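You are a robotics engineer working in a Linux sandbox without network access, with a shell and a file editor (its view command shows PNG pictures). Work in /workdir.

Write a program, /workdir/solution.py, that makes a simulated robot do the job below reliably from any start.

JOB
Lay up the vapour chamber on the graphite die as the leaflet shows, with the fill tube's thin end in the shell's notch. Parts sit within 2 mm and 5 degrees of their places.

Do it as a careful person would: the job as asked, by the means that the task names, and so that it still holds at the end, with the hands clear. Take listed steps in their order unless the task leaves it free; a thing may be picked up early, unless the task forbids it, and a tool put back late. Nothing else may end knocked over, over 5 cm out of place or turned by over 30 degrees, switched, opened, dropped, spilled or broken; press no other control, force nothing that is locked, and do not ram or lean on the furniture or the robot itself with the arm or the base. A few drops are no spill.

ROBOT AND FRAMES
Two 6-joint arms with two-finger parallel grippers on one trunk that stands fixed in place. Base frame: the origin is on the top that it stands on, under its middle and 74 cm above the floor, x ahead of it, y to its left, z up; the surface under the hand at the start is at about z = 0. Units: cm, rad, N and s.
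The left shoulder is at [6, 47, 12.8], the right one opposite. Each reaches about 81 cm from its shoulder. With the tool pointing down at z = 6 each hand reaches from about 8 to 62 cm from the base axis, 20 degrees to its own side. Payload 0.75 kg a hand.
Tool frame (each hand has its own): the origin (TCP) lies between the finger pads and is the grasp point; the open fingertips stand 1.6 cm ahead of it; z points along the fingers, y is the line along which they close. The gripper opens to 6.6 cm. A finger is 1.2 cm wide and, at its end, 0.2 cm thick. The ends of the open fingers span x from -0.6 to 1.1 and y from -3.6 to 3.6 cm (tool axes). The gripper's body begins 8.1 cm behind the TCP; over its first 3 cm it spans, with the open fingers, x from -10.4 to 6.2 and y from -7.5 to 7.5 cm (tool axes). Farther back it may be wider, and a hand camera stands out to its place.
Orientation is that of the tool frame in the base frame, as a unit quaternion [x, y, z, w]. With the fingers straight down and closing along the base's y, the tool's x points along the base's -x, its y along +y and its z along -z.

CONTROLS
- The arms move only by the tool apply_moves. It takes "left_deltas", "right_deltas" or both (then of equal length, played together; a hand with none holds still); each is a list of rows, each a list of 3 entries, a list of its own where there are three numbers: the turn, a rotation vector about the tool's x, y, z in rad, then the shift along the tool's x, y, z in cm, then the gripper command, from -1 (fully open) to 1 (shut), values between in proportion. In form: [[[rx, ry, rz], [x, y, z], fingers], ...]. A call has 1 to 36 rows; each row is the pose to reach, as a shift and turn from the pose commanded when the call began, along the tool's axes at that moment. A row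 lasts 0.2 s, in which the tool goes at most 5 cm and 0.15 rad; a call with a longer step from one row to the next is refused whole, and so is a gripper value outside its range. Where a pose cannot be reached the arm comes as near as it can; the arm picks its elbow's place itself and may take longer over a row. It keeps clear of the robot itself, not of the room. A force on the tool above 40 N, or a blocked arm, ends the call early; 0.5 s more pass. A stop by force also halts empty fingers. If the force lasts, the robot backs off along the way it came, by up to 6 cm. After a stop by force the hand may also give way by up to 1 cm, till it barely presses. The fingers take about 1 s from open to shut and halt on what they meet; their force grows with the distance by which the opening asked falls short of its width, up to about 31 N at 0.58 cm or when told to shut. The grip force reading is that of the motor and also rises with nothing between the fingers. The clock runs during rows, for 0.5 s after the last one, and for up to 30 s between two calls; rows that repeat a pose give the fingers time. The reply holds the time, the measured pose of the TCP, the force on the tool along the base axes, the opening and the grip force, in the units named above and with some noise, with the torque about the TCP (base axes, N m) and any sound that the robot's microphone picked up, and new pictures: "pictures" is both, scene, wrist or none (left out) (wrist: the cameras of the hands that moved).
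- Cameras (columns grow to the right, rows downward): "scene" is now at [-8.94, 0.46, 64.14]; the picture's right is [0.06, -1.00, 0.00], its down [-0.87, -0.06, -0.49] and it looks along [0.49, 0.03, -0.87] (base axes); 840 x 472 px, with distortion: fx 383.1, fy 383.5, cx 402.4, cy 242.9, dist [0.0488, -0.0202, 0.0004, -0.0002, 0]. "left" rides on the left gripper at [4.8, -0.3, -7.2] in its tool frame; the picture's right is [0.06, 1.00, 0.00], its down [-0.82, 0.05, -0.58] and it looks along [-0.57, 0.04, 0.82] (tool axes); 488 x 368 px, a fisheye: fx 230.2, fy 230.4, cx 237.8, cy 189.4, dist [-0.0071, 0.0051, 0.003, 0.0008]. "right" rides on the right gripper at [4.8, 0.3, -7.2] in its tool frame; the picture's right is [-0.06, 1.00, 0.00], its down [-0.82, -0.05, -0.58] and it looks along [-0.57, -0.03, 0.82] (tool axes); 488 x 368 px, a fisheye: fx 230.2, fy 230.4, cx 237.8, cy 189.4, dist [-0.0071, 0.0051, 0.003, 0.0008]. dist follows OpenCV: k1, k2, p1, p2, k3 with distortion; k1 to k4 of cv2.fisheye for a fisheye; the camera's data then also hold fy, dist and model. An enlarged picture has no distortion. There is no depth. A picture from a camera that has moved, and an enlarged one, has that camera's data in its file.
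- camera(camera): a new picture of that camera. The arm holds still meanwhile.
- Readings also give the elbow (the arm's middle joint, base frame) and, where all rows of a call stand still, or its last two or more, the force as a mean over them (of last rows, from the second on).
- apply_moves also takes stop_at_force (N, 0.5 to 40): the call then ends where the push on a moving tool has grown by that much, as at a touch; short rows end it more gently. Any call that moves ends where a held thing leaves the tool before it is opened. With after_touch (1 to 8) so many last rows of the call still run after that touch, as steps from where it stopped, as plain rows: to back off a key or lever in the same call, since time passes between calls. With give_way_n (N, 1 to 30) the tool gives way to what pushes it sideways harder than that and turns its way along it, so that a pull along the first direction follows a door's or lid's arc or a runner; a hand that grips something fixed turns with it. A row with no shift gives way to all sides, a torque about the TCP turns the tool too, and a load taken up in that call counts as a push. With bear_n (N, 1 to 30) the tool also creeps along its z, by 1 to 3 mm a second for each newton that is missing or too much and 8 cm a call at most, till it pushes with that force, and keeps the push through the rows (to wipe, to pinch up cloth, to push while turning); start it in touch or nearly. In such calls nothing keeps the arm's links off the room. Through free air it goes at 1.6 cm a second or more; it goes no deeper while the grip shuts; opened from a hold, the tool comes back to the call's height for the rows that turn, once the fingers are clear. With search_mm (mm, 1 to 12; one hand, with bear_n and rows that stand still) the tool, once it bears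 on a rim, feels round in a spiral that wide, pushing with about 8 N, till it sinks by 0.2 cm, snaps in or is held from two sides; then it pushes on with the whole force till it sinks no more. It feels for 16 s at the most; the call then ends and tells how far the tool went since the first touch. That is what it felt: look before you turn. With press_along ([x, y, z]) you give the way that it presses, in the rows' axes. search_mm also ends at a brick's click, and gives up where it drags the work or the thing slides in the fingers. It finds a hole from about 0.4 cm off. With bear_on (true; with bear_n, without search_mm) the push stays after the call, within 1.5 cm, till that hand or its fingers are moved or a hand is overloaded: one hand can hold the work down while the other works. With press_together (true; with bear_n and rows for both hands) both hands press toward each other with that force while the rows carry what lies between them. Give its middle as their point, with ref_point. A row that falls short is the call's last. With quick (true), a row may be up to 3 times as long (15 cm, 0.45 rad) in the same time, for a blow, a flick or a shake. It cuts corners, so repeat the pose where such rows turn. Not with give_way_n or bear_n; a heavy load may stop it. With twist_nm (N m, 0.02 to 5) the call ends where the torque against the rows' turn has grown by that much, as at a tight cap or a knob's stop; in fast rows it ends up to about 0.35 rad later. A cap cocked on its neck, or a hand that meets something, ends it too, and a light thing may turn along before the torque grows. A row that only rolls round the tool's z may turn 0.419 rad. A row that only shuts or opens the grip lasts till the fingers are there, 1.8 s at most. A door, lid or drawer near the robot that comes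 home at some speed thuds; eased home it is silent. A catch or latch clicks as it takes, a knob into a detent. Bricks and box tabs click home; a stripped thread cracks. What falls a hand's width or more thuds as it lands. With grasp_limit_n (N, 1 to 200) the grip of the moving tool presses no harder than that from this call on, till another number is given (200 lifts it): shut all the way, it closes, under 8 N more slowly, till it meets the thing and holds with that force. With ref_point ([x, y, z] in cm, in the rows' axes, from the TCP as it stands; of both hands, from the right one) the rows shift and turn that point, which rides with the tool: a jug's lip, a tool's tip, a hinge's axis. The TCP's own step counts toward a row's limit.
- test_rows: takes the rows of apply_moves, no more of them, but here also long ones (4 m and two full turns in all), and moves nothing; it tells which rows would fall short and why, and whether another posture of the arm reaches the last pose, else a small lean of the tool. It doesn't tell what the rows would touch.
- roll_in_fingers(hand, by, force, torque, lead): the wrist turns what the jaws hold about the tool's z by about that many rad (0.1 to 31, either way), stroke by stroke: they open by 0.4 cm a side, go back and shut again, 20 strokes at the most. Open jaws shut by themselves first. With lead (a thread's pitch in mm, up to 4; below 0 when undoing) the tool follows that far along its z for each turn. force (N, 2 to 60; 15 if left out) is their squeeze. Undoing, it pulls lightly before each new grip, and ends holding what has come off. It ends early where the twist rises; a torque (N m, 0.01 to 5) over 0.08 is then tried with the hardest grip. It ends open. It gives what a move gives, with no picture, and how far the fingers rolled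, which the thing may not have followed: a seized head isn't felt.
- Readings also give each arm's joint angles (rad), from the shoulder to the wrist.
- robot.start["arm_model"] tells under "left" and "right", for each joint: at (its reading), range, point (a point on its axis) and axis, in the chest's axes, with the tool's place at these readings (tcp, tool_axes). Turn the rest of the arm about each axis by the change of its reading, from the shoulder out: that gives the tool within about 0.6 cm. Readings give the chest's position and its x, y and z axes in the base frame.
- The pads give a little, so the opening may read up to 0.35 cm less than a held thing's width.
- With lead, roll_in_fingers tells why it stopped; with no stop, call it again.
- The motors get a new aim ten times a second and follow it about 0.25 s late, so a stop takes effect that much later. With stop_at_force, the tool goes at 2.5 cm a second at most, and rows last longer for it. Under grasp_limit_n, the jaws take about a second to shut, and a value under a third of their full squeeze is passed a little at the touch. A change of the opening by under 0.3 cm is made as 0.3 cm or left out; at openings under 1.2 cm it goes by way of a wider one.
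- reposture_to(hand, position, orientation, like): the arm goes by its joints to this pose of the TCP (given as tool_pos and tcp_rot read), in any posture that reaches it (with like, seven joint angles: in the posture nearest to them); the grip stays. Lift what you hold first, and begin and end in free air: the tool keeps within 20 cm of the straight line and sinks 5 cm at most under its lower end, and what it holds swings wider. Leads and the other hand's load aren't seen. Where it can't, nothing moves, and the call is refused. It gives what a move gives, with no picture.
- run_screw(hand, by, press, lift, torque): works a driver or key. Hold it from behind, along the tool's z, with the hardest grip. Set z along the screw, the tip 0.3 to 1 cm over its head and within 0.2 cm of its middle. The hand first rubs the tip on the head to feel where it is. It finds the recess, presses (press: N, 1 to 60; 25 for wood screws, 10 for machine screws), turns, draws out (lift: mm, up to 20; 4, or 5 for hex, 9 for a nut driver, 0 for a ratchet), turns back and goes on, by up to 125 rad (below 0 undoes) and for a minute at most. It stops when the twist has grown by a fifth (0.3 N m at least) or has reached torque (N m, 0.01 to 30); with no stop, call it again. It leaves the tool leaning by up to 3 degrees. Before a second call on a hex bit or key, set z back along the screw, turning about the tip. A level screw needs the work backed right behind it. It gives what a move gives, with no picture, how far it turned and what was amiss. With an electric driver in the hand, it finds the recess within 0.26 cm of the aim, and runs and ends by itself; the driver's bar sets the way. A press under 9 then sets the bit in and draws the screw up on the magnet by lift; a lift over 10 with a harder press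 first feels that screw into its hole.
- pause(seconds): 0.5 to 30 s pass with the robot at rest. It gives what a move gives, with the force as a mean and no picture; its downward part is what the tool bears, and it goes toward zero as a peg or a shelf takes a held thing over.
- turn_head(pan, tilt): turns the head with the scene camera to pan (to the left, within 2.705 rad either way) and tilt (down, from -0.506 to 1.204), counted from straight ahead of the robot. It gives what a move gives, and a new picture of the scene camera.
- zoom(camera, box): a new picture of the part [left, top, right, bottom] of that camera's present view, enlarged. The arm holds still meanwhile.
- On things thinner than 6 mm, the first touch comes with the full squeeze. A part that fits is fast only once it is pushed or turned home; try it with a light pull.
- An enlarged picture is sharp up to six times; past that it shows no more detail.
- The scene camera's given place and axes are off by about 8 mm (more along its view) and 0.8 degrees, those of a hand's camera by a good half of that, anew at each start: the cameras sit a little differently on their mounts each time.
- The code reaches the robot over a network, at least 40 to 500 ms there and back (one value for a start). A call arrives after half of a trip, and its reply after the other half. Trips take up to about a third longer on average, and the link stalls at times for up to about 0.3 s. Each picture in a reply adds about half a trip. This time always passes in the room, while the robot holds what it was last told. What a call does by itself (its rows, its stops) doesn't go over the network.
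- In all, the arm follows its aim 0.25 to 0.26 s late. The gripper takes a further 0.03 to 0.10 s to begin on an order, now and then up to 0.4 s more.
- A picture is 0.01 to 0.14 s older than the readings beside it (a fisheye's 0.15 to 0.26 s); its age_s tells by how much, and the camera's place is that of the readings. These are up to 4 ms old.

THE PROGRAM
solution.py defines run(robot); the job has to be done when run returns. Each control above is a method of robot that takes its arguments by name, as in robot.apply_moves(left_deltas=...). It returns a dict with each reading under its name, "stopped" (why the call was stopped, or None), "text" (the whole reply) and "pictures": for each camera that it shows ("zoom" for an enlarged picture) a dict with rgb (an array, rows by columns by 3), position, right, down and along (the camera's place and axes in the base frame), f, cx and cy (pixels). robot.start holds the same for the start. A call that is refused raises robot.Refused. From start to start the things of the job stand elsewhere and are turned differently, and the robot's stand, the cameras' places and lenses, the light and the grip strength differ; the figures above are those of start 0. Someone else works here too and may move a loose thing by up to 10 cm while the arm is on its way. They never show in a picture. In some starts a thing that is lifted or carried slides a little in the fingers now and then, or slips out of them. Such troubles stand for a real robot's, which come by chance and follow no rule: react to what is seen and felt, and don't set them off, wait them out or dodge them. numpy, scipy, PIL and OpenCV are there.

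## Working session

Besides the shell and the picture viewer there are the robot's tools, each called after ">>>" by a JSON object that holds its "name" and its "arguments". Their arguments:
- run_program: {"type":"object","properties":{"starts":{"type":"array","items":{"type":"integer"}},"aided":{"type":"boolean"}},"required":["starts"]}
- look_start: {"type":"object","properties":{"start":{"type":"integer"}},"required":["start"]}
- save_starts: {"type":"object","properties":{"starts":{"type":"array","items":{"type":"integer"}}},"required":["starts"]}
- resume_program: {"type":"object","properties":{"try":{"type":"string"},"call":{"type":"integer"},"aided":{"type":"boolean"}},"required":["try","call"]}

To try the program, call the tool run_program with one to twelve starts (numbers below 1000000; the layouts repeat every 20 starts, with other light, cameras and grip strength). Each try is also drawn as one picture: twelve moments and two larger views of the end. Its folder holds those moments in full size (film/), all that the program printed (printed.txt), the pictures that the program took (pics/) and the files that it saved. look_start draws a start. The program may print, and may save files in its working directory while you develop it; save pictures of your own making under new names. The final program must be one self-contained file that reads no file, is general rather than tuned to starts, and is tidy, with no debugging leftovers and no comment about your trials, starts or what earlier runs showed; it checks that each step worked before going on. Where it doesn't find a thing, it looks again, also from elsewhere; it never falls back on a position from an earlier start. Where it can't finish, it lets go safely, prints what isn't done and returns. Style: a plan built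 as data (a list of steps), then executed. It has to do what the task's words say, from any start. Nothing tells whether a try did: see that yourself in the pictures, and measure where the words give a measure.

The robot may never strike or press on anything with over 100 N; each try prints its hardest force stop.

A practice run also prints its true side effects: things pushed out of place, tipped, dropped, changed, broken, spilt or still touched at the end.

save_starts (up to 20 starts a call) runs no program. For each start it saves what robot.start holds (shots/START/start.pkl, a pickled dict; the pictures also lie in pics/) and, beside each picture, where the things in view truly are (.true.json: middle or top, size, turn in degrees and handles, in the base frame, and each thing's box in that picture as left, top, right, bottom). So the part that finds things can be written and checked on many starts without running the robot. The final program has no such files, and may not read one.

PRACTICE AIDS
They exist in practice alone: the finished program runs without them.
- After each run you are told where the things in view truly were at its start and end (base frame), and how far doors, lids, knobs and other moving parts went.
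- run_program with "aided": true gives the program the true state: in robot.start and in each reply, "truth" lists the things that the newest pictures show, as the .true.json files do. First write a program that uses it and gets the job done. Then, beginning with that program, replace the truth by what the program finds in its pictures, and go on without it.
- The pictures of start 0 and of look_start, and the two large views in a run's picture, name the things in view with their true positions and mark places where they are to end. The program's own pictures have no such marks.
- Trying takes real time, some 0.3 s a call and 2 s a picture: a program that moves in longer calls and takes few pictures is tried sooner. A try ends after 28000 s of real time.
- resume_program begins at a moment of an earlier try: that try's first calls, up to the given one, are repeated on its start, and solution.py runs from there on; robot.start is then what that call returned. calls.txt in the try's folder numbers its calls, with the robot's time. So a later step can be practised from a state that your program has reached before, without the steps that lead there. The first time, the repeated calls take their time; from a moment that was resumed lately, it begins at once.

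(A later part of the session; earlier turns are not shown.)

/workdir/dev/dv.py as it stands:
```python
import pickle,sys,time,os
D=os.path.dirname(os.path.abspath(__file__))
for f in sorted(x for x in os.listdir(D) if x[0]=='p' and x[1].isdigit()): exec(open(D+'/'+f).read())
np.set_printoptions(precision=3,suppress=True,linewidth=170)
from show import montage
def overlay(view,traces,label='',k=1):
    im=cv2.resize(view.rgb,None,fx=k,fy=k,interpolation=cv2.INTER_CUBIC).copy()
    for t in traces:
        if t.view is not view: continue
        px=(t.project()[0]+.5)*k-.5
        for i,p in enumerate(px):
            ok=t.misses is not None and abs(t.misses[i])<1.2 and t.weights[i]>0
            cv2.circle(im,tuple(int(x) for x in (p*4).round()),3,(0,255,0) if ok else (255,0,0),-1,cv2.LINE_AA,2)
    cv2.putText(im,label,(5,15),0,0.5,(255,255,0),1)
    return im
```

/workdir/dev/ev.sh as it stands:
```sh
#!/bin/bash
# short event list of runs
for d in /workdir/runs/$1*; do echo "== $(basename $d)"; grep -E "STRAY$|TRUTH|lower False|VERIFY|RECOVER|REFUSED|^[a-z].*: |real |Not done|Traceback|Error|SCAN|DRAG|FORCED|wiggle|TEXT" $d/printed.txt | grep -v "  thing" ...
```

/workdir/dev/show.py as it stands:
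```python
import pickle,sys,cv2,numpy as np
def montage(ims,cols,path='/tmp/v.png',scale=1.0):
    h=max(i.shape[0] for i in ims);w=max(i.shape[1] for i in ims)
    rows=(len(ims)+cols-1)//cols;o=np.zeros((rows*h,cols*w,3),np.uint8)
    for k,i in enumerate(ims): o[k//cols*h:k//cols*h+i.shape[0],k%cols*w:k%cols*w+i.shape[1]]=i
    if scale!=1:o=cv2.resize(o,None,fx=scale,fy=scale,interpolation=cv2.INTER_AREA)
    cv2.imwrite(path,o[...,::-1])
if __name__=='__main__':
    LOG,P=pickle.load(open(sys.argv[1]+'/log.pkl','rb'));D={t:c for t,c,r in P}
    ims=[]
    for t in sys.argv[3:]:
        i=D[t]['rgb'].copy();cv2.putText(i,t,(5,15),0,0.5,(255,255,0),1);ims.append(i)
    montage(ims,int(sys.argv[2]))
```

>>> {"name": "run_program", "arguments": {"starts": [24,36,29,23]}}

```text
start 24: the program ran to its end; ended at 788 s after 516 calls; force stops 0; side effects: none; picture: runs/021_start24/film.png
truly, at the start (base frame, cm): milled shell middle [26.8, 23.2, 2.3], turned -84.0 degrees; holed wick middle [35.2, 24.1, 1.9], turned -84.0 degrees; sintered ring middle [19.3, -5.6, 2.0], turned -70.0 degrees; sintered ring middle [20.8, -9.8, 2.0], turned -70.0 degrees; sintered ring middle [22.3, -14.0, 2.0], turned -70.0 degrees; fill tube middle [17.6, -13.4, 2.2], turned -70.0 degrees; closing sheet middle [43.7, 24.9, 1.9], turned -84.0 degrees; pressure block middle [36.1, -21.0, 1.5], turned -109.0 degrees; ring weight middle [57.0, -28.4, 1.3], turned -117.0 degrees; ribbed board middle [35.2, 24.1, 0.9], turned -84.0 degrees; pegged board middle [18.4, -10.7, 1.1], turned -70.0 degrees; lay-up leaflet middle [61.2, 3.6, 13.3], turned -88.0 degrees
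truly, at the end (base frame, cm): milled shell middle [40.0, 0.0, 3.9], turned -90.0 degrees; sintered ring middle [40.0, -2.8, 4.0], turned 152.0 degrees; sintered ring middle [40.0, -0.1, 4.0], turned -113.0 degrees; fill tube middle [35.0, -2.5, 3.9], turned -90.0 degrees; closing sheet middle [40.0, 0.0, 4.3], turned -90.0 degrees; pressure block middle [40.1, 0.0, 6.0], turned -90.0 degrees; ring weight middle [40.1, 0.1, 7.4], turned -58.0 degrees; ribbed board middle [35.2, 24.1, 0.9], turned -84.0 degrees; shell carton middle [64.5, 50.0, 5.5], turned -86.0 degrees; pegged board middle [18.3, -10.9, 1.1], turned -70.0 degrees
-0.  -3.8] mm [-0.2  0.3  0.2] deg
[488 745]    stroke [-0.1 -1.  -5.5] mm [-0.6  0.3 -0. ] deg
[489 747]    stroke [ 0.  -0.9 -5.8] mm [-0.4  0.5 -0.1] deg
[490 749]    stroke [ 0.5 -0.2 -2.1] mm [-0.2  0.1  0. ] deg
[492 749] look r [40.25 -0.85  9.72] innov [ 0.4 -0.2  0.5] mm [-0.4  0.4 -0.1] deg  die:0.68 shee:0.64 bloc:0.73 weig:0.67 hold [0.25 0.   1.29] d [-0.  0. -0.] mm [ 0.  0. -0.] deg MISS [ 0.7 -0.5 23.4] mm [-0.6  0.5 -0.1] deg 4.3s
[493 753]    stroke [-0.3 -0.8 -4.6] mm [-0.3  0.1  0. ] deg
[494 755]    stroke [-0.2  0.8  0.3] mm [ 0.  -0.1 -0.1] deg
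[495 757]    stroke [ 0.  -0.2 -0.4] mm [ 0.   0.1 -0.1] deg
[497 757] look r [40.18 -0.85  8.9 ] innov [ 0.1 -0.1 -1. ] mm [-0.   0.3  0. ] deg  die:0.66 shee:0.60 bloc:0.75 weig:0.68 hold [0.25 0.   1.3 ] d [ 0. -0.  0.] mm [ 0. -0. -0.] deg MISS [ 0.  -0.3 15.1] mm [ 0.   0.4 -0. ] deg 3.9s
[498 761]    shift -0.90 [ 1.2  0.5 -5.4] mm [ 0.3 -0.2  0.1] deg F [8.2, 12.5, 1.0]
[500 761] look r [40.29 -0.78  8.48] innov [-0.2  0.1  1.2] mm [ 0.1 -0.1  0.1] deg  die:0.62 shee:0.55 bloc:0.57 weig:0.66 hold [0.25 0.01 1.29] d [ 0.   0.  -0.1] mm [-0. -0.  0.] deg MISS [ 1.1  0.5 11. ] mm [0.4 0.1 0.1] deg 11.1s
[501 767]    wiggle [-0.11 -0.05 -1.15] [-0.3  0.3 -8.4] mm [ 0.3 -0.3  0. ] deg F [12.8, 16.5, -0.4]
[503 767] look r [40.27 -0.74  7.59] innov [ 0.1  0.  -0.5] mm [-0.1 -0.1 -0.1] deg  die:0.68 bloc:0.67 weig:0.66 hold [0.32 0.01 1.27] d [ 0.6  0.  -0.2] mm [-0.   1.8  0. ] deg MISS [1.  0.3 2.1] mm [-1.2 -0.3 -0. ] deg 9.4s
[504 770]    shift -0.26 [-0.3 -0.5 -1.2] mm [-0.  0. -0.] deg F [-4.7, -6.9, -5.1]
[506 770] look r [40.21 -0.78  7.53] innov [-0.2  0.1  0.6] mm [ 0.1 -0.3 -0.1] deg  die:0.63 shee:0.77 bloc:0.75 weig:0.66 hold [0.32 0.   1.27] d [-0. -0.  0.] mm [ 0.  0. -0.] deg MISS [ 0.5 -0.1  1.5] mm [-1.2 -0.5 -0.1] deg 4.4s
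[506 770]   lower True
[506 770] LET GO [40.22 -0.83  6.22]
[508 775]    grip 6.1 -> 6.08 0.0 [1.1 1.3 5.5] mm [ 0.5 -0.5  0. ] deg
[509 776]    shift 2.50 [ 0.8  1.  29.9] mm [ 0.4 -0.4  0.1] deg F [-1.1, -0.4, -6.3]
[511 779]    grip 6.6 -> 6.56 0.1 [ 0.2 -0.1  3.5] mm [ 0.2 -0.2  0. ] deg
[513 779] look r [40.41 -0.58 11.1 ] innov [-0.2 -0.2 -3.2] mm [-0.1  0.3  0.2] deg  die:0.66 shee:0.74 bloc:0.37 weig:0.14  3.5s
[513 779] VERIFY weight True | 0.52 [0.9 0.5 0. ] mm [ 0. -0.  0.] deg | 0.53 [0.9 0.5 0. ] mm [ 0.1 -0.2 -0. ] deg
[514 782]    shift 0.90 [0.6 1.1 9.6] mm [ 0.4 -0.3  0.1] deg F [-1.2, -1.8, -6.5]
The lay-up is done.
[516 788] real 1532 s

start 36: the program ran to its end; ended at 664 s after 491 calls; force stops 0; side effects: none; picture: runs/021_start36/film.png
truly, at the start (base frame, cm): milled shell middle [18.9, 18.3, 2.3], turned -85.0 degrees; holed wick middle [27.4, 19.0, 1.9], turned -85.0 degrees; sintered ring middle [48.1, -16.2, 2.0], turned -110.0 degrees; sintered ring middle [46.5, -20.4, 2.0], turned -110.0 degrees; sintered ring middle [44.9, -24.6, 2.0], turned -110.0 degrees; fill tube middle [41.7, -21.1, 2.2], turned -110.0 degrees; closing sheet middle [35.9, 19.6, 1.9], turned -85.0 degrees; pressure block middle [26.8, -40.9, 1.5], turned 172.0 degrees; ring weight middle [47.0, 14.0, 1.3], turned 130.0 degrees; pegged board middle [44.1, -19.5, 1.1], turned -110.0 degrees; ribbed board middle [27.4, 19.0, 0.9], turned -85.0 degrees; lay-up leaflet middle [63.7, -1.6, 13.3], turned -92.0 degrees
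truly, at the end (base frame, cm): milled shell middle [40.0, 0.0, 3.9], turned -90.0 degrees; fill tube middle [35.0, -2.6, 3.9], turned -90.0 degrees; closing sheet middle [40.0, 0.0, 4.3], turned -90.0 degrees; pressure block middle [40.0, 0.0, 6.0], turned -90.0 degrees; ring weight middle [40.1, 0.0, 7.4], turned 155.0 degrees; ribbed board middle [27.4, 19.0, 0.9], turned -85.0 degrees; pegged board middle [44.1, -19.5, 1.1], turned -110.0 degrees; shell carton middle [64.5, 50.0, 5.5], turned -86.0 degrees
troke [ 0.6  0.2 -0.4] mm [-0.   0.3  0.2] deg
[466 630] look l [40.07  0.94  9.72] innov [-0.3  0.4 -1.3] mm [ 0.1 -0.2 -0.4] deg  die:0.57 shee:0.73 bloc:0.52 weig:0.66 tube:0.66 hold [ 0.33 -0.01  1.3 ] d [-0.2  0.   0. ] mm [-0.1 -0.2  0. ] deg MISS [ 0.4  0.5 23.3] mm [-0.1 -0.  -0.1] deg 3.4s
[467 634]    stroke [0.9 0.2 1.2] mm [-0.3 -0.1 -0.1] deg
[468 636]    stroke [-0.5 -0.4  1.5] mm [-0.1 -0.2 -0.1] deg
[469 638]    stroke [-1.1 -0.7  1.9] mm [-0.2  0.2  0. ] deg
[470 640]    stroke [-0.3  0.4  0.2] mm [ 0.1 -0.1  0.1] deg
[472 640] look l [40.01  0.91  9.07] innov [ 0.2 -0.1  0.1] mm [ 0.  -0.2 -0. ] deg  die:0.55 pegg:0.58 shee:0.72 bloc:0.48 weig:0.66 tube:0.63 hold [ 0.33 -0.01  1.3 ] d [-0.  0. -0.] mm [ 0.  0. -0.] deg MISS [-0.1  0.3 16.8] mm [ 0.1 -0.2  0.1] deg 3.7s
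[473 643]    shift -0.90 [ 0.3 -0.  -6. ] mm [-0.  -0.   0.1] deg F [2.3, -2.7, 0.1]
[475 643] look l [40.03  0.92  8.48] innov [-0.   0.1  0.1] mm [0.1 0.  0. ] deg  die:0.56 pegg:0.58 shee:0.72 bloc:0.49 weig:0.66 tube:0.57 hold [ 0.33 -0.01  1.3 ] d [0. 0. 0.] mm [-0. -0.  0.] deg MISS [ 0.1  0.4 10.9] mm [ 0.2 -0.2  0.1] deg 4.1s
[476 646]    shift -1.14 [ 0.3 -0.5 -8.8] mm [-0.1 -0.1 -0. ] deg F [-0.6, -0.9, 0.1]
[478 646] look l [40.09  0.87  7.61] innov [ 0.3 -0.1  0.2] mm [-0.   0.1  0. ] deg  die:0.43 pegg:0.62 shee:0.70 bloc:0.49 weig:0.64 tube:0.58 hold [ 0.33 -0.01  1.29] d [-0.  0. -0.] mm [-0. -0.  0.] deg MISS [ 0.7 -0.1  2.3] mm [-0.  -0.3  0.1] deg 5.1s
[479 648]    shift -0.28 [ 0.  -0.2 -1.4] mm [-0.1  0.   0.1] deg F [2.1, -2.9, 0.1]
[481 648] look l [40.09  0.85  7.44] innov [-0.   0.  -0.3] mm [ 0.  -0.1 -0. ] deg  die:0.44 pegg:0.60 shee:0.70 bloc:0.57 weig:0.63 tube:0.63 hold [ 0.33 -0.01  1.29] d [-0. -0. -0.] mm [-0. -0. -0.] deg MISS [ 0.7 -0.3  0.5] mm [-0.1 -0.3  0.1] deg 3.5s
[481 648]   lower True
[481 648] LET GO [40.06  0.92  6.11]
[483 652]    grip 6.0 -> 5.98 0.0 [-0.3  0.3 -0.2] mm [ 0.  0. -0.] deg
[484 654]    shift 2.50 [ 1.2 -1.  25. ] mm [-0.3 -0.3 -0.1] deg F [1.0, -1.5, -5.5]
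[486 656]    grip 6.6 -> 6.58 0.1 [ 1.  -0.6  2. ] mm [-0.2 -0.3 -0. ] deg
[488 656] look l [40.28  0.67 10.17] innov [ 0.1 -0.5  0.5] mm [-0.1 -0.1  0.2] deg  die:0.59 shee:0.60 bloc:0.51 weig:0.17 tube:0.59  3.5s
[488 656] VERIFY weight True | 0.47 [ 0.6 -0.3  0. ] mm [-0. -0. -0.] deg | 0.54 [ 0.7 -0.1  0.4] mm [ 0.1 -0.2  0. ] deg
[489 659]    shift 1.83 [ 0.5 -0.7 22.5] mm [-0.4 -0.3 -0. ] deg F [-4.2, 5.2, -4.6]
The lay-up is done.
[491 664] real 1340 s

start 29: the program ran to its end; ended at 654 s after 516 calls; force stops 0; side effects: none; picture: runs/021_start29/film.png
truly, at the start (base frame, cm): milled shell middle [21.0, 28.1, 2.3], turned -62.0 degrees; holed wick middle [28.5, 32.0, 1.9], turned -62.0 degrees; sintered ring middle [22.9, 1.3, 2.0], turned -83.0 degrees; sintered ring middle [23.5, -3.2, 2.0], turned -83.0 degrees; sintered ring middle [24.0, -7.7, 2.0], turned -83.0 degrees; fill tube middle [19.5, -6.0, 2.2], turned -83.0 degrees; closing sheet middle [36.1, 36.0, 1.9], turned -62.0 degrees; pressure block middle [35.2, -15.3, 1.5], turned -51.0 degrees; ring weight middle [26.1, -26.7, 1.3], turned -99.0 degrees; pegged board middle [20.9, -3.5, 1.1], turned -83.0 degrees; ribbed board middle [28.5, 32.0, 0.9], turned -62.0 degrees; lay-up leaflet middle [59.5, 13.3, 13.3], turned -97.0 degrees
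truly, at the end (base frame, cm): milled shell middle [40.0, 10.0, 3.9], turned -90.0 degrees; fill tube middle [35.1, 7.4, 3.9], turned -90.0 degrees; closing sheet middle [40.0, 10.0, 4.3], turned -90.0 degrees; pressure block middle [40.0, 9.9, 6.0], turned -90.0 degrees; ring weight middle [40.0, 9.9, 7.4], turned -68.0 degrees; ribbed board middle [28.5, 32.0, 0.9], turned -62.0 degrees; mesh roll middle [66.5, -46.5, 8.0], turned -105.0 degrees
 stroke [ 0.1 -0.4 -6.3] mm [-0.3  0.5  0.2] deg
[486 613]    stroke [-2.8  1.  -9.3] mm [-0.5  0.4  0.2] deg
[487 615]    stroke [  0.6  -2.  -10. ] mm [-0.8  0.3  0.2] deg
[488 616]    stroke [-0.5 -2.  -8.1] mm [-0.8  0.2 -0.1] deg
[489 618]    stroke [1.1 0.5 6.4] mm [ 0.4 -0.1  0.1] deg
[490 620]    stroke [1.3 0.7 4.6] mm [ 0.3 -0.4  0. ] deg
[491 622]    stroke [-1.1 -3.5 -7.7] mm [-0.8  0.5  0.2] deg
[492 624]    stroke [ 0.7 -2.  -0.1] mm [0.2 0.2 0.2] deg
[494 624] look r [40.4  10.96  9.83] innov [-0.1  4.9 -0.4] mm [-0.3 -0.2 -0.1] deg  die:0.69 shee:0.22 bloc:0.60 weig:0.64 hold [ 0.83 -0.01  1.16] d [ 0.8 -0.1  0.6] mm [ 0.4  2.1 -0.1] deg MISS [ 0.6  2.6 23.5] mm [-2.2  0.4 -0. ] deg 4.1s
[495 628]    stroke [ 2.  -0.3  3.3] mm [ 0.3 -0.3  0. ] deg
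[496 629]    stroke [-1.7  1.2  0.9] mm [ 0.1 -0.1  0.1] deg
[497 631]    stroke [0.2 0.8 2.3] mm [ 0.   0.1 -0.1] deg
[498 633]    stroke [-0.4 -0.3 -1. ] mm [-0.3  0.   0.1] deg
[500 633] look r [40.32 10.65  9.01] innov [ 0.2  0.3 -0.1] mm [-0.1  0.  -0. ] deg  die:0.71 shel:0.44 shee:0.25 bloc:0.60 weig:0.65 hold [ 0.83 -0.01  1.17] d [-0.  0.  0.] mm [ 0.  0. -0.] deg MISS [-0.2 -0.  15.3] mm [-0.5  0.1  0. ] deg 4.0s
[501 636]    shift -0.90 [ 0.  -0.8 -8.8] mm [ 0.  -0.  -0.2] deg F [3.1, 7.3, 0.6]
[503 636] look r [40.32 10.54  8.17] innov [-0.  -0.3  0.4] mm [0.3 0.1 0.2] deg  shel:0.50 shee:0.26 bloc:0.42 weig:0.65 hold [ 0.83 -0.01  1.16] d [-0.  0. -0.] mm [-0. -0.  0.] deg MISS [-0.2 -1.1  7. ] mm [-0.1  0.1  0. ] deg 5.9s
[504 639]    shift -0.75 [-0.2 -0.  -5.2] mm [ 0.1 -0.1  0.1] deg F [2.8, 5.4, -0.7]
[506 639] look r [40.32 10.54  7.62] innov [ 0.2  0.1 -0.3] mm [0.1 0.  0. ] deg  shel:0.47 shee:0.24 bloc:0.44 weig:0.61 hold [ 0.83 -0.01  1.16] d [ 0.  0. -0.] mm [-0.  0.  0.] deg MISS [-0.1 -1.   1.5] mm [0.1 0.1 0.1] deg 6.8s
[506 639]   lower True
[506 639] LET GO [40.3  10.49  6.2 ]
[508 642]    grip 5.9 -> 5.92 0.0 [1.1 1.4 0.6] mm [ 0.2 -0.3  0.1] deg
[509 644]    shift 2.50 [ 0.6  1.2 30.5] mm [ 0.5 -0.3 -0. ] deg F [1.0, 0.2, -4.6]
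[511 646]    grip 6.6 -> 6.59 0.1 [0.6 0.5 2. ] mm [ 0.2 -0.2 -0. ] deg
[513 646] look r [40.48 10.74 10.87] innov [-0.7 -1.2 -0.6] mm [-0.5  0.1 -0.3] deg  die:0.66 shee:0.19 bloc:0.61 weig:0.38  3.1s
[513 646] VERIFY weight True | 0.27 [ 0.  -0.4  0. ] mm [-0.  0.  0.] deg | 0.45 [-0.1 -0.9  0.6] mm [-0. -0.  0.] deg
[514 648]    shift 1.13 [ 1.1  1.2 14.1] mm [ 0.4 -0.3 -0.1] deg F [0.4, 0.7, -5.8]
The lay-up is done.
[516 654] real 1391 s

start 23: the program ran to its end; ended at 690 s after 441 calls; force stops 0; side effects: none; picture: runs/021_start23/film.png
truly, at the start (base frame, cm): milled shell middle [20.8, 31.0, 2.3], turned -61.0 degrees; holed wick middle [28.2, 35.1, 1.9], turned -61.0 degrees; sintered ring middle [12.8, -5.8, 2.0], turned -89.0 degrees; sintered ring middle [12.9, -10.3, 2.0], turned -89.0 degrees; sintered ring middle [13.0, -14.8, 2.0], turned -89.0 degrees; fill tube middle [8.7, -12.7, 2.2], turned -89.0 degrees; closing sheet middle [35.7, 39.1, 1.9], turned -61.0 degrees; pressure block middle [32.8, -20.1, 1.5], turned -130.0 degrees; ring weight middle [38.0, 2.1, 1.3], turned 111.0 degrees; mesh roll middle [56.5, -46.5, 8.0], turned -105.0 degrees; mesh roll middle [58.0, -37.0, 8.0], turned -80.0 degrees; ribbed board middle [28.2, 35.1, 0.9], turned -61.0 degrees; shell carton middle [54.5, 60.0, 5.5], turned -86.0 degrees; fan carton middle [78.0, -40.5, 5.5], turned 88.0 degrees; lay-up leaflet middle [53.9, 10.0, 13.3], turned -90.0 degrees
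truly, at the end (base frame, cm): milled shell middle [30.0, 10.0, 3.9], turned -90.0 degrees; fill tube middle [25.1, 7.4, 3.9], turned -90.0 degrees; closing sheet middle [30.0, 10.0, 4.3], turned -90.0 degrees; pressure block middle [30.0, 9.9, 6.0], turned -90.0 degrees; ring weight middle [30.1, 10.0, 7.4], turned -50.0 degrees; ribbed board middle [28.2, 35.1, 0.9], turned -61.0 degrees; mesh roll middle [56.5, -46.5, 8.0], turned -105.0 degrees; shell carton middle [54.5, 60.0, 5.5], turned -86.0 degrees; mesh roll middle [58.0, -37.0, 8.0], turned -80.0 degrees
.6 [-0.1  0.2 -0.3] mm [ 0.1  0.  -0. ] deg
[412 641] PLACE ring weight on the block's peg [30.23 10.07  6.07]
[413 644]    shift 9.84 [-0.8  0.6 88.8] mm [ 0.8  0.8 -0.2] deg F [1.8, -1.6, -9.2]
[414 645]    shift 0.96 [ 0.2 -0.1  6.7] mm [ 0.1  0.1 -0. ] deg F [-2.9, 3.4, -7.7]
[417 652] look l [29.03  3.94  9.84] innov [-1.6  0.2 -1.4] mm [ 0.3 -0.2  0.1] deg  die:0.69 shel:0.35 shee:0.27 bloc:0.69 tube:0.71 weig:0.72 hold [0.04 0.01 1.21] d [0.2 0.1 0.1] mm [0.1 0.1 0. ] deg MISS [-12.4 -61.   25.6] mm [ 1.5  0.7 -0.1] deg 5.2s
[419 659]    stroke [-1.7  1.7 -7.9] mm [0.8 0.6 0.2] deg
[420 661]    stroke [0.8 0.2 0.1] mm [-0.2 -0.1  0.1] deg
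[422 661] look l [30.29 10.15  9.78] innov [-0.6  0.7 -0.1] mm [-0.2 -0.2 -0.1] deg  shel:0.22 shee:0.27 bloc:0.54 weig:0.78 hold [0.04 0.01 1.21] d [-0.  0. -0.] mm [ 0. -0.  0.] deg MISS [ 0.4  0.8 25.1] mm [-0.4 -0.4 -0. ] deg 5.0s
[423 665]    stroke [-0.3 -0.2  0.7] mm [ 0.1 -0.2 -0. ] deg
[425 665] look l [30.24 10.04  9.01] innov [ 0.1 -0.1  0.1] mm [-0.1  0.   0. ] deg  shel:0.21 shee:0.22 bloc:0.54 weig:0.77 hold [0.04 0.01 1.21] d [-0.  0.  0.] mm [-0. -0.  0.] deg MISS [-0.2 -0.3 17.3] mm [ 0.  -0.2  0. ] deg 4.5s
[426 669]    shift -0.90 [ 0.4 -0.5 -7. ] mm [ 0.1  0.1 -0.2] deg F [-0.4, 1.5, 3.8]
[428 669] look l [30.28 10.01  8.32] innov [-0.   0.2  0.2] mm [-0.   0.1  0.1] deg  shel:0.31 shee:0.19 bloc:0.51 weig:0.74 hold [0.04 0.01 1.2 ] d [ 0.   0.  -0.1] mm [0.  0.1 0. ] deg MISS [ 0.2 -0.5 10.5] mm [ 0.  -0.  -0.1] deg 12.5s
[429 672]    shift -1.10 [ 0.   0.1 -9.5] mm [0.1 0.  0. ] deg F [0.7, -1.0, 2.6]
[431 672] look l [30.28 10.04  7.35] innov [-0.   0.2 -0.2] mm [-0.1 -0.1  0.2] deg  shel:0.26 shee:0.17 bloc:0.40 weig:0.70 hold [0.04 0.01 1.21] d [-0.1 -0.   0. ] mm [ 0.  -0.2 -0. ] deg MISS [ 0.2 -0.3  0.8] mm [ 0.  -0.3  0.1] deg 12.9s
[431 672]   lower True
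[431 672] LET GO [30.25 10.04  6.15]
[433 677]    grip 6.0 -> 6.0 0.0 [ 0.7 -0.3  1.1] mm [-0.1 -0.2 -0. ] deg
[434 679]    shift 2.50 [ 1.2 -2.1 28.4] mm [-0.5 -0.3 -0. ] deg F [0.0, -0.4, -5.6]
[436 681]    grip 6.6 -> 6.6 0.1 [ 0.6 -1.   3. ] mm [-0.2 -0.1  0.1] deg
[438 681] look l [30.49  9.74 10.58] innov [-0.4  0.4 -0.2] mm [-0.  -0.1 -0.1] deg  shel:0.40 shee:0.28 bloc:0.50 weig:0.19  3.8s
[438 681] VERIFY weight True | 0.19 [0.4 0.8 0. ] mm [-0. -0. -0.] deg | 0.48 [0.4 0.7 0.8] mm [-0.  -0.5  0. ] deg
[439 685]    shift 1.42 [ 1.8 -2.6 17.7] mm [-0.5 -0.4 -0. ] deg F [0.9, -1.9, -4.8]
The lay-up is done.
[441 690] real 1409 s
```

```bash
cd /workdir/dev; X="RECOVER|wiggle" W=150 ./ev.sh 021; ls ../runs/021_start24
```

```text
== 021_start23
[38 51]   lower False
[64 80] VERIFY shell True | 0.41 [ 0.2 -0.6 -0. ] mm [ 0.   0.  -0.1] deg | 0.43 [ 0.1 -0.5 -0.3] mm [ 0.1  0.4 -0. ] deg
[95 122] VERIFY wick True | 0.17 [ 0.5 -0.4 -0. ] mm [ 0.  -0.   0.1] deg | 0.13 [ 0.4 -1.  -1.9] mm [-1.   0.1  0. ] deg
ring on post 1: stopped in row 3 (left hand): the held thing left the tool; the commanded pose is now the measured one
[127 161] PICK ring left cost 0.29 tips [ 0.    0.   -0.12] [ 0.  0. -1.] at [13.2  -6.    1.81] tilt 2 STRAY
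[130 194] PICK ring left cost 0.16 tips [ 0.    0.   -0.12] [ 0.  0. -1.] at [13.2  -5.99  1.89] tilt 0 STRAY
[163 243] VERIFY ring True | 0.17 [-0.5 -0.1  0. ] mm [-0.  0. -0.] deg | 0.21 [-1.  -0.   1.1] mm [0.5 1.1 0. ] deg
[203 307] VERIFY ring True | 0.30 [-0.1 -0.   0. ] mm [-0. -0. -0.] deg | 0.36 [-0.4 -0.4  0.7] mm [ 0.1 -0.1 -0. ] deg
[246 376] VERIFY ring True | 0.33 [-0.2  0.1  0. ] mm [ 0. -0.  0.] deg | 0.36 [-0.3  0.3  0.6] mm [0.2 0.  0. ] deg
[289 444] VERIFY tube True | 0.38 [1.1 0.2 0. ] mm [ 0.  -0.   0.1] deg | 0.39 [ 1.1  0.2 -0. ] mm [ 0.  -0.8  0. ] deg
[332 504] VERIFY sheet True | 0.81 [ 0.1 -0.3  0. ] mm [-0.  -0.  -0.1] deg | 0.80 [ 0.1 -0.3  0.2] mm [-0.1 -0.3 -0.1] deg
[376 568] VERIFY block True | 0.65 [ 0.1 -0.2  0. ] mm [0.  0.  0.4] deg | 0.65 [ 0.1 -0.2  0. ] mm [0.  0.2 0.4] deg
ring weight on the block's peg: the weight is not where it was
[397 604] PICK weight left cost 0.71 tips [0.  0.  1.2] [ 0.  0. -1.] at [38.72  9.98  0.42] tilt 0 STRAY
[400 618] PICK weight left cost 0.71 tips [0.  0.  1.2] [ 0.  0. -1.] at [39.   10.1   0.15] tilt 0 STRAY
[438 681] VERIFY weight True | 0.19 [0.4 0.8 0. ] mm [-0. -0. -0.] deg | 0.48 [0.4 0.7 0.8] mm [-0.  -0.5  0. ] deg
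[441 690] real 1409 s
== 021_start24
[40 60]   lower False
[53 84]   lower False
[81 122] VERIFY shell True | 0.39 [-0.1  0.3 -0. ] mm [0.  0.  0.2] deg | 0.40 [-0.1  0.3 -0.3] mm [0.4 0.6 0.2] deg
[119 183]   lower False
[134 202] VERIFY wick True | 0.16 [ 0.1  0.2 -0. ] mm [ 0.  0. -0.] deg | 0.26 [ 0.3 -0.1 -0.8] mm [-0.2 -0.2 -0. ] deg
ring on post 1: stopped in row 7 (left hand): the held thing left the tool; the commanded pose is now the measured one
[165 246] PICK ring left cost 3.07 tips [ 0.    0.   -0.07] [-0.2   0.   -0.98] at [19.61 -9.6   0.7 ] tilt 1 STRAY
[168 260] PICK ring left cost 1.43 tips [ 0.    0.   -0.07] [-0.2   0.   -0.98] at [19.63 -9.45  1.02] tilt 0 STRAY
[214 331] VERIFY ring True | 0.10 [-0.1  0.2  0. ] mm [0. 0. 0.] deg | 0.21 [-0.1  0.5  0.9] mm [-0.3 -0.4 -0. ] deg
[251 386] VERIFY ring True | 0.23 [ 0.  -0.1  0. ] mm [0. 0. 0.] deg | 0.38 [-0.4 -0.6  1.4] mm [-0.2 -0.1 -0. ] deg
[291 445] VERIFY ring True | 0.31 [-0.1  0.1  0. ] mm [ 0. -0.  0.] deg | 0.33 [-0.1  0.2  0.4] mm [ 0.2  0.1 -0. ] deg
[328 494] VERIFY tube True | 0.37 [-0.4  0.5  0. ] mm [ 0.  -0.   0.1] deg | 0.41 [-0.3  0.5 -0. ] mm [ 0.  -0.9  0.2] deg
[377 566] VERIFY sheet True | 0.74 [-0.2  0.   0. ] mm [0. 0. 0.] deg | 0.77 [-0.2  0.2  0.4] mm [-0.   0.2 -0. ] deg
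[435 652] VERIFY block True | 0.66 [ 0.2  0.3 -0. ] mm [ 0.   0.  -0.2] deg | 0.65 [-0.1  0.3  0. ] mm [ 0.3  1.  -0.1] deg
ring weight on the block's peg: stopped in row 7 (right hand): the held thing left the tool; the commanded pose is now the measured one
[463 692] PICK weight right cost 1.31 tips [0.   0.   1.25] [-0.2   0.   -0.98] at [ 56.5  -28.82   0.5 ] tilt 0 STRAY
[466 703] PICK weight right cost 1.40 tips [0.   0.   1.25] [-0.2   0.   -0.98] at [ 56.58 -28.8    0.34] tilt 0 STRAY
[513 779] VERIFY weight True | 0.52 [0.9 0.5 0. ] mm [ 0. -0.  0.] deg | 0.53 [0.9 0.5 0. ] mm [ 0.1 -0.2 -0. ] deg
[516 788] real 1532 s
== 021_start29
[67 72] VERIFY shell True | 0.38 [ 0.5 -0.2 -0. ] mm [ 0. -0. -0.] deg | 0.39 [ 0.5 -0.2 -0.3] mm [-0.2 -0.2 -0. ] deg
wick over the posts: stopped in row 7 (left hand): the held thing left the tool; the commanded pose is now the measured one
[98 103] PICK wick left cost 1.62 tips [ 0.    0.   -0.12] [ 0.  0. -1.] at [30.21 33.02  2.08] tilt 24 STRAY
[101 116] PICK wick left cost 2.14 tips [ 0.    0.   -0.12] [ 0.  0. -1.] at [30.44 33.25  1.81] tilt 23 STRAY
wick over the posts: the fingers missed the wick
[135 157] PICK wick left cost 0.29 tips [ 0.    0.   -0.12] [ 0.  0. -1.] at [28.73 32.03  2.14] tilt 0 STRAY
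[138 166] PICK wick left cost 0.29 tips [ 0.    0.   -0.12] [ 0.  0. -1.] at [28.86 32.23  1.98] tilt 0 STRAY
[182 224] VERIFY wick True | 0.15 [ 0.3 -0.5 -0. ] mm [ 0.   0.  -0.4] deg | 0.27 [ 0.5 -0.5 -0.8] mm [-0.6 -0.1 -0.5] deg
[216 263] VERIFY ring True | 0.14 [ 0.2 -0.6  0. ] mm [ 0. -0. -0.] deg | 0.22 [ 0.2 -0.3  1.1] mm [-0.2 -0.3 -0. ] deg
[253 306] VERIFY ring True | 0.14 [ 0.2 -0.3  0. ] mm [0. 0. 0.] deg | 0.20 [0.2 0.1 0.9] mm [ 0.  -0.4 -0. ] deg
[283 345]   lower False
[292 360]   lower False
[301 374]   lower False
[322 397] VERIFY ring True | 0.13 [ 0.2 -1.3  0. ] mm [0. 0. 0.] deg | 0.25 [ 0.3 -0.6  1.3] mm [ 0.1 -0.3  0. ] deg
[362 447] VERIFY tube True | 0.34 [ 0.7 -0.   0. ] mm [-0.  -0.  -0.3] deg | 0.34 [ 0.2 -0.1  1.2] mm [-0.   0.8 -0.2] deg
[407 498] VERIFY sheet True | 0.74 [-0.7  0.2  0. ] mm [-0. -0.  0.] deg | 0.78 [-0.5  0.   1.2] mm [ 0.3 -0.7 -0. ] deg
[465 579] VERIFY block True | 0.66 [ 0.3 -0.4  0. ] mm [ 0.  -0.  -0.2] deg | 0.66 [ 0.3 -0.3 -0. ] mm [ 0.1 -0.1 -0.2] deg
[513 646] VERIFY weight True | 0.27 [ 0.  -0.4  0. ] mm [-0.  0.  0.] deg | 0.45 [-0.1 -0.9  0.6] mm [-0. -0.  0.] deg
[516 654] real 1391 s
== 021_start36
[57 62] VERIFY shell True | 0.41 [-0.1  0.5 -0. ] mm [0. 0. 0.] deg | 0.41 [-0.1  0.5 -0.2] mm [ 0.1  0.2 -0. ] deg
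[92 107] VERIFY wick True | 0.21 [ 0.1  0.5 -0. ] mm [ 0.   0.  -1.6] deg | 0.20 [ 0.1  0.8 -0.6] mm [-1.2  0.  -1.5] deg
[124 159]   lower False
[137 173] VERIFY ring True | 0.33 [-0.3 -0.4  0. ] mm [ 0. -0. -0.] deg | 0.36 [-0.4 -0.6  0.3] mm [-0.1 -0.1 -0. ] deg
[168 226]   lower False
[190 259] VERIFY ring True | 0.11 [ 0.8 -0.3  0. ] mm [-0. -0. -0.] deg | 0.18 [ 0.8 -0.2  0.9] mm [-0.5 -0.3 -0. ] deg
[225 308] VERIFY ring True | 0.22 [0.6 0.2 0. ] mm [-0. -0. -0.] deg | 0.27 [0.8 0.2 0.7] mm [0.1 0.  0. ] deg
[263 354] VERIFY tube False | 0.36 [ 2.   0.5 -0. ] mm [ 0. -0. -0.] deg | 0.37 [1.9 0.5 0. ] mm [ 0.  -0.3 -0. ] deg
fill tube in the forks and the notch: the tube is not on its seat
[276 368] PICK tube right cost 0.42 tips [ 0.   -0.35 -0.45] [ 0.  0. -1.] at [34.8  -1.66  4.63] tilt 3 STRAY
[279 382] PICK tube right cost 0.18 tips [ 0.   -0.35 -0.45] [ 0.  0. -1.] at [35.06 -1.8   4.38] tilt 0 STRAY
[284 388] VERIFY tube False | 0.36 [ 2.4  0.5 -0. ] mm [-0.   0.  -0.3] deg | 0.37 [2.4 0.5 0.1] mm [-0.   0.4 -0.3] deg
[318 428] VERIFY tube True | 0.37 [ 0.3 -0.3 -0. ] mm [ 0.  -0.   0.1] deg | 0.39 [ 0.5 -0.3 -0.9] mm [ 0.  -0.6  0.1] deg
[356 483]   lower False
[386 518] VERIFY sheet True | 1.01 [-0.3  0.4  0. ] mm [-0.  0. -0.] deg | 1.07 [-0.2  0.6  0.6] mm [ 0.1  0.2 -0.1] deg
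[437 587] VERIFY block True | 0.75 [-0.  0. -0.] mm [ 0.  -0.  -0.3] deg | 0.76 [ 0.   0.2 -0.5] mm [ 0.5 -0.1 -0.5] deg
[488 656] VERIFY weight True | 0.47 [ 0.6 -0.3  0. ] mm [-0. -0. -0.] deg | 0.54 [ 0.7 -0.1  0.4] mm [ 0.1 -0.2  0. ] deg
[491 664] real 1340 s
calls.txt
film
film.png
pics
printed.txt
rec.pkl
solution.py
```

View /workdir/runs/021_start24/film.png

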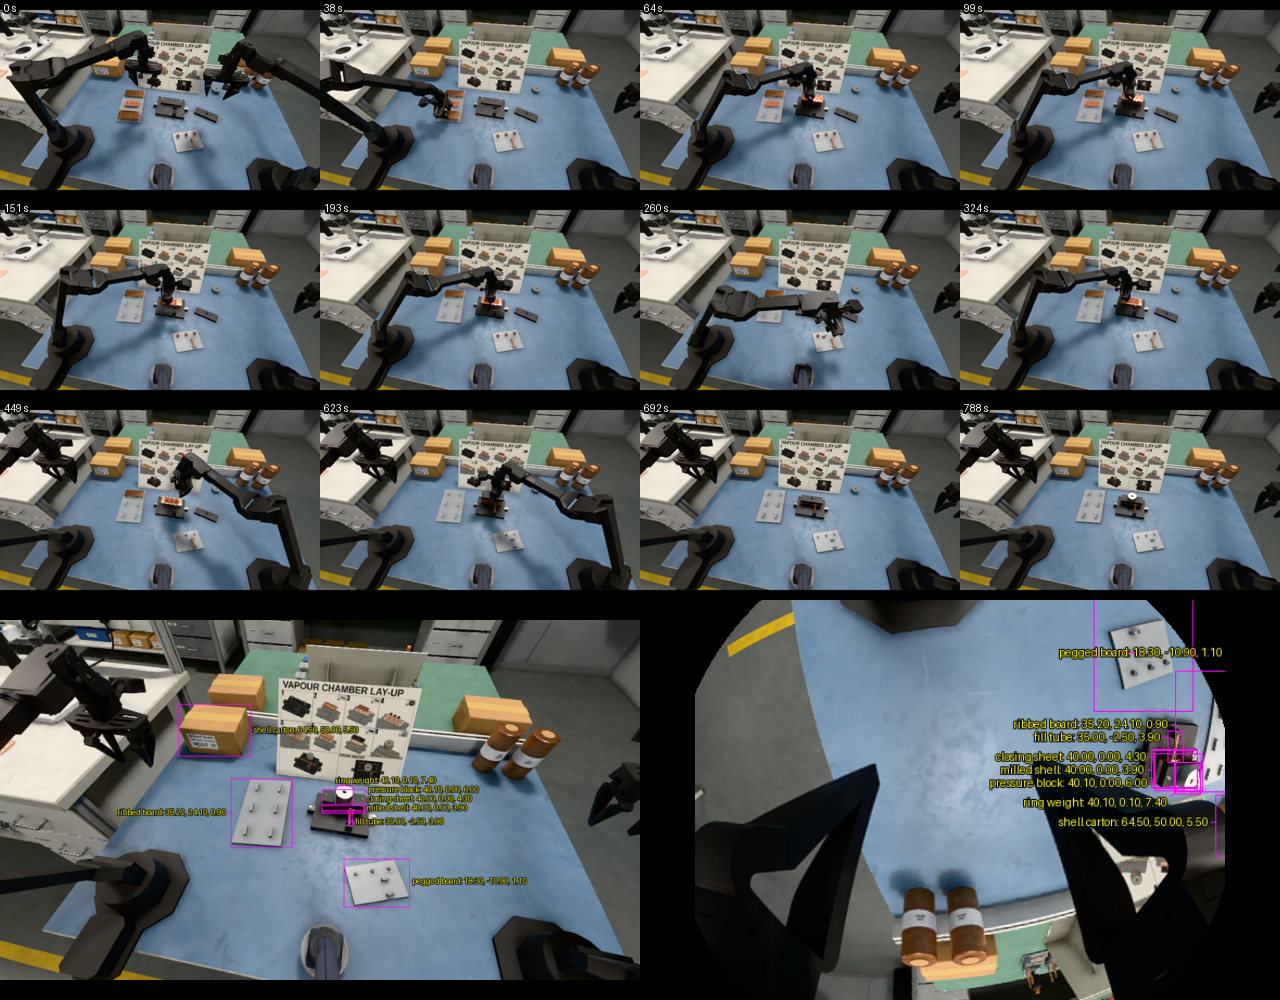

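```bash
cd /workdir/dev; awk '/PLACE fill/{p=1} p{print} /VERIFY tube/{if(p)exit}' ../runs/021_start36/printed.txt | sed -E 's/innov \[[^]]*\] mm \[[^]]*\] deg//' | cut -c1-230; echo; awk '/PLACE ring on post 3/{p=1} p{print} /VERIFY ring/{if(p)exit}' ../runs/021_start29/printed.txt | sed -E 's/innov \[[^]]*\] mm \[[^]]*\] deg//' | cut -c1-230; cat lk.py
```

```text
[238 324] PLACE fill tube in the forks and the notch [35.02 -1.71  3.92]
[239 326]    shift 7.15 [ 0.5 -0.  70.9] mm [-0.1  0.   0.1] deg F [-0.3, -0.7, -5.3]
[242 328] look r [35.34 -0.66  9.01]   die:0.06 shel:0.63 wick:0.28 tube:0.61 hold [ 0.36 -0.   -0.57] d [-0.6 -0.  -0.6] mm [-0.  -0.5  0.1] deg MISS [ 6.9 10.5 56.6] mm [ 0.5  0.6 -0. ] deg 3.3s
[244 333]    stroke [ 0.7 -1.9 -2.3] mm [-0.1  0.3  0.1] deg
[246 333] look r [34.73 -1.73  4.96]   die:0.20 shel:0.70 wick:0.26 tube:0.67 hold [ 0.4  -0.   -0.63] d [ 0.4 -0.  -0.5] mm [-0.   0.   0.1] deg MISS [ 1.2 -0.  16.7] mm [0.  0.3 0.1] deg 2.9s
[247 336]    stroke [-1.2 -0.6  0.1] mm [-0.1  0.2 -0.1] deg
[248 338]    stroke [-0.1  1.   0.7] mm [ 0.1 -0.3  0. ] deg
[249 340]    stroke [1.3 0.  2.4] mm [ 0.2 -0.   0. ] deg
[250 342]    stroke [0.1 1.1 1.9] mm [ 0.1 -0.1 -0.1] deg
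[251 344]    stroke [-0.  -0.4 -0.7] mm [ 0.   0.1 -0. ] deg
[253 344] look r [34.62 -1.76  4.18]   die:0.19 shel:0.69 wick:0.26 tube:0.67 hold [ 0.43 -0.   -0.68] d [ 0.3  0.  -0.5] mm [-0.   0.4  0. ] deg MISS [ 0.3 -0.4  9.5] mm [ 0.  -0.3 -0. ] deg 3.0s
[254 346]    shift -0.90 [ 1.4  1.2 -7.4] mm [ 0.2 -0.3  0. ] deg F [0.1, -0.5, 6.1]
[256 346] look r [34.75 -1.66  3.39]   die:0.21 shel:0.69 wick:0.19 tube:0.67 hold [ 0.39  0.   -0.66] d [-0.5  0.   0.2] mm [-0.   0.2 -0.1] deg MISS [1.2 0.6 1.4] mm [ 0.1 -0.8  0.1] deg 6.7s
[256 346]   lower True
[256 346] LET GO [35.13 -1.65  4.05]
[258 350]    grip 1.8 -> 1.79 0.2 [1.2 1.1 1.1] mm [ 0.2 -0.3  0. ] deg
[259 351]    shift 4.34 [-0.1 -0.5 40.4] mm [-0.3  0.2 -0.1] deg F [0.0, -0.4, -5.7]
[261 354]    grip 6.6 -> 6.6 0.2 [-0.2 -0.1  0.8] mm [-0.   0.1 -0. ] deg
[263 354] look r [34.79 -1.58  7.56]   die:0.48 shel:0.66 wick:0.10 tube:0.10  3.0s
[263 354] VERIFY tube False | 0.36 [ 2.   0.5 -0. ] mm [ 0. -0. -0.] deg | 0.37 [1.9 0.5 0. ] mm [ 0.  -0.3 -0. ] deg

[268 327] PLACE ring on post 3 [40.35  7.8   3.8 ]
[269 329]    shift 7.53 [ 0.7 -0.3 70.9] mm [0.3 0.  0.1] deg F [0.0, -0.4, -6.4]
[272 331] look l [38.66  8.    8.85]   die:0.57 shel:0.54 ring:0.47 wick:0.20 hold [ 0.21  0.01 -0.11] d [ 0.1  0.1 -0.6] mm [-0.4  0.7  0. ] deg MISS [-16.8   4.3  51.2] mm [ 0.7 -0.6 -0.2] deg 3.0s
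[274 335]    stroke [-0.3 -0.7 -0.2] mm [ 0.  -0.3 -0.2] deg
[276 335] look l [40.4   7.44  5.57]   shel:0.19 ring:0.46 wick:0.24 hold [ 0.21  0.01 -0.12] d [ 0.  0. -0.] mm [-0.3 -0.7  0. ] deg MISS [ 0.6 -1.3 18.4] mm [-0.9 -0.4 -0. ] deg 3.0s
[277 338]    stroke [ 0.7 -2.3  0.2] mm [-0.1 -0.1 -0. ] deg
[278 340]    stroke [ 0.2  0.8 -0. ] mm [0.1 0.1 0.1] deg
[279 342]    stroke [0.2 0.8 2.7] mm [-0.  -0.  -0.1] deg
[280 344]    stroke [ 1.9 -0.2 -1.7] mm [-0.1  0.1  0.2] deg
[281 345]    stroke [0.2 0.4 0.3] mm [-0.1 -0.2  0.1] deg
[283 345] look l [40.36  7.7   4.61]   shel:0.54 ring:0.42 hold [ 0.22  0.01 -0.14] d [ 0.1  0.  -0.3] mm [-0.   0.2  0. ] deg MISS [0.2 1.4 9. ] mm [ 0.5 -0.1  0.1] deg 3.1s
[283 345]   lower False
[284 349]    stroke [0.1 0.9 0.3] mm [-0.2  0.1 -0. ] deg
[285 351]    stroke [-1.1 -1.   1.1] mm [-0.2 -0.3 -0.1] deg
[286 353]    stroke [-1.3 -0.5  0.9] mm [ 0.1  0.  -0.1] deg
[287 354]    stroke [-0.5  0.1 -1.2] mm [ 0.1  0.  -0. ] deg
[288 356]    stroke [ 0.5 -0.2 -2.4] mm [0.2 0.3 0.1] deg
[289 358]    stroke [1.  0.  0.1] mm [-0.   0.  -0.2] deg
[290 360]    stroke [ 0.5  0.7 -1.1] mm [ 0.1  0.  -0. ] deg
[292 360] look l [40.44  7.47  4.69]   shel:0.17 ring:0.41 wick:0.15 hold [ 0.23  0.01 -0.16] d [ 0.1 -0.  -0.2] mm [-0.   0.4  0. ] deg MISS [ 1.  -0.7  9.9] mm [ 0.3 -0.2  0.1] deg 3.6s
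[292 360]   lower False
[293 363]    stroke [ 1.   0.2 -0.4] mm [-0.   0.1  0.2] deg
[294 365]    stroke [-1.1 -0.8 -0.2] mm [-0.  -0.1  0.2] deg
[295 367]    stroke [-0.9 -1.6  0.9] mm [-0.1 -0.3 -0.2] deg
[296 369]    stroke [-0.8 -0.5 -0.4] mm [0.  0.1 0.1] deg
[297 370]    stroke [0.9 0.1 2.1] mm [ 0.2 -0.2 -0. ] deg
[298 372]    stroke [ 0.5 -0.8 -0.4] mm [-0.1  0.1 -0.3] deg
[299 374]    stroke [-0.2  0.3  0.1] mm [-0.  -0.1 -0.1] deg
[301 374] look l [40.31  7.69  4.4 ]   shel:0.59 ring:0.39 hold [ 0.23  0.01 -0.16] d [-0.  0. -0.] mm [-0.2 -0.1  0. ] deg MISS [-0.3  1.5  7.1] mm [ 0.2 -0.  -0.1] deg 3.8s
[301 374]   lower False
[301 374] PLACE ring on post 3 [40.35  7.8   3.8 ]
[302 378]    shift 4.83 [-1.   0.9 46.6] mm [ 0.2  0.4 -0. ] deg F [0.3, -0.2, -5.4]
[305 378] look l [38.35  7.78  8.93]   die:0.20 shel:0.08 ring:0.48 wick:0.50 hold [ 0.24  0.01 -0.17] d [ 0.1 -0.  -0.1] mm [ 0.2  0.4 -0. ] deg MISS [-19.8   2.5  52.4] mm [ 0.5 -0.1 -0.4] deg 3.3s
[307 382]    stroke [-0.5  1.9  0.5] mm [ 0.1 -0.1  0.1] deg
[309 382] look l [40.13  7.65  5.49]   shel:0.11 ring:0.45 wick:0.07 hold [ 0.22  0.01 -0.14] d [-0.2 -0.   0.4] mm [ 0.1 -1.  -0. ] deg MISS [-2.1  0.9 17.8] mm [-1.   0.5  0.2] deg 3.7s
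[310 386]    stroke [-0.4 -0.1  1.2] mm [-0.1  0.1 -0.1] deg
[312 386] look l [40.31  7.63  4.64]   shel:0.53 ring:0.44 hold [ 0.22  0.01 -0.13] d [-0.  -0.   0.1] mm [-0.1  0.2  0. ] deg MISS [-0.3  0.7  9.3] mm [ 0.4  0.  -0.2] deg 3.4s
[313 389]    shift -0.67 [ 1.4 -1.1 -4. ] mm [-0.2 -0.2  0.1] deg F [1.2, -0.5, 7.6]
[315 389] look l [40.38  7.57  4.23]   shel:0.48 ring:0.33 hold [ 0.19  0.01 -0.1 ] d [-0.2  0.   0.3] mm [ 0.2  0.3 -0. ] deg MISS [ 0.5 -0.3  4.9] mm [ 0.4 -0.1 -0. ] deg 4.6s
[315 389]   lower True
[315 389] LET GO [40.39  7.78  4.29]
[317 392]    grip 2.5 -> 2.55 0.0 [ 0.8 -0.1 -2. ] mm [ 0.1 -0.1  0. ] deg
[318 394]    shift 3.81 [ 1.8 -2.1 35.2] mm [0.1 0.2 0.1] deg F [0.4, 1.2, -4.9]
[320 397]    grip 6.6 -> 6.55 0.0 [ 1.5 -1.1  3.3] mm [-0.1 -0.2 -0.1] deg
[322 397] look l [40.76  7.12  7.94]   shel:0.17 ring:0.15 wick:0.40  2.8s
[322 397] VERIFY ring True | 0.13 [ 0.2 -1.3  0. ] mm [0. 0. 0.] deg | 0.25 [ 0.3 -0.6  1.3] mm [ 0.1 -0.3  0. ] deg
from dv import *
def load(path):
    return pickle.load(open(path+'/rec.pkl','rb'))[:2]
def rebuild(REC,L,key='things'):
    cam=Body(L['side'],None,L['camera']);things=[Thing(n,f) for n,f,x in L[key]]
    for t,(n,f,x) in zip(things,L[key]): t.fixed=x
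    jaws=Body('jaws',jaws_shape(L['opening']),L['jaws'])
    views=[View(list(REC[i][2]['pictures'].values())[0],cam) for i in range(L['call']+1,L['end']+1) if REC[i][2].get('pictures')]
    return cam,things,jaws,views
if __name__=='__main__':
    import glob
    REC,LOOKS=load(glob.glob('../runs/'+sys.argv[1]+'*')[0]);ims=[];raw='raw' in sys.argv;only='z' in sys.argv
    for a in sys.argv[2:]:
        if not a.isdigit(): continue
        L=[l for l in LOOKS if l['end']==int(a)][0];cam,things,jaws,views=rebuild(REC,L)
        for v in views[only:]:
            tr=traces_of([v],things+[jaws],things+[jaws])
            for t in tr: t.match(2)
            ims.append(overlay(v,[] if raw else tr,a))
    montage(ims,min(4,len(ims)))
```

```bash
cd /workdir/dev; export OMP_NUM_THREADS=1 OPENBLAS_NUM_THREADS=1; cat dv.py; python lk.py 021_start29 283 292 305 309
```

```text
import pickle,sys,time,os
D=os.path.dirname(os.path.abspath(__file__))
for f in sorted(x for x in os.listdir(D) if x[0]=='p' and x[1].isdigit()): exec(open(D+'/'+f).read())
np.set_printoptions(precision=3,suppress=True,linewidth=170)
from show import montage
def overlay(view,traces,label='',k=1):
    im=cv2.resize(view.rgb,None,fx=k,fy=k,interpolation=cv2.INTER_CUBIC).copy()
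    for t in traces:
        if t.view is not view: continue
        px=(t.project()[0]+.5)*k-.5
        for i,p in enumerate(px):
            ok=t.misses is not None and abs(t.misses[i])<1.2 and t.weights[i]>0
            cv2.circle(im,tuple(int(x) for x in (p*4).round()),3,(0,255,0) if ok else (255,0,0),-1,cv2.LINE_AA,2)
    cv2.putText(im,label,(5,15),0,0.5,(255,255,0),1)
    return im
```

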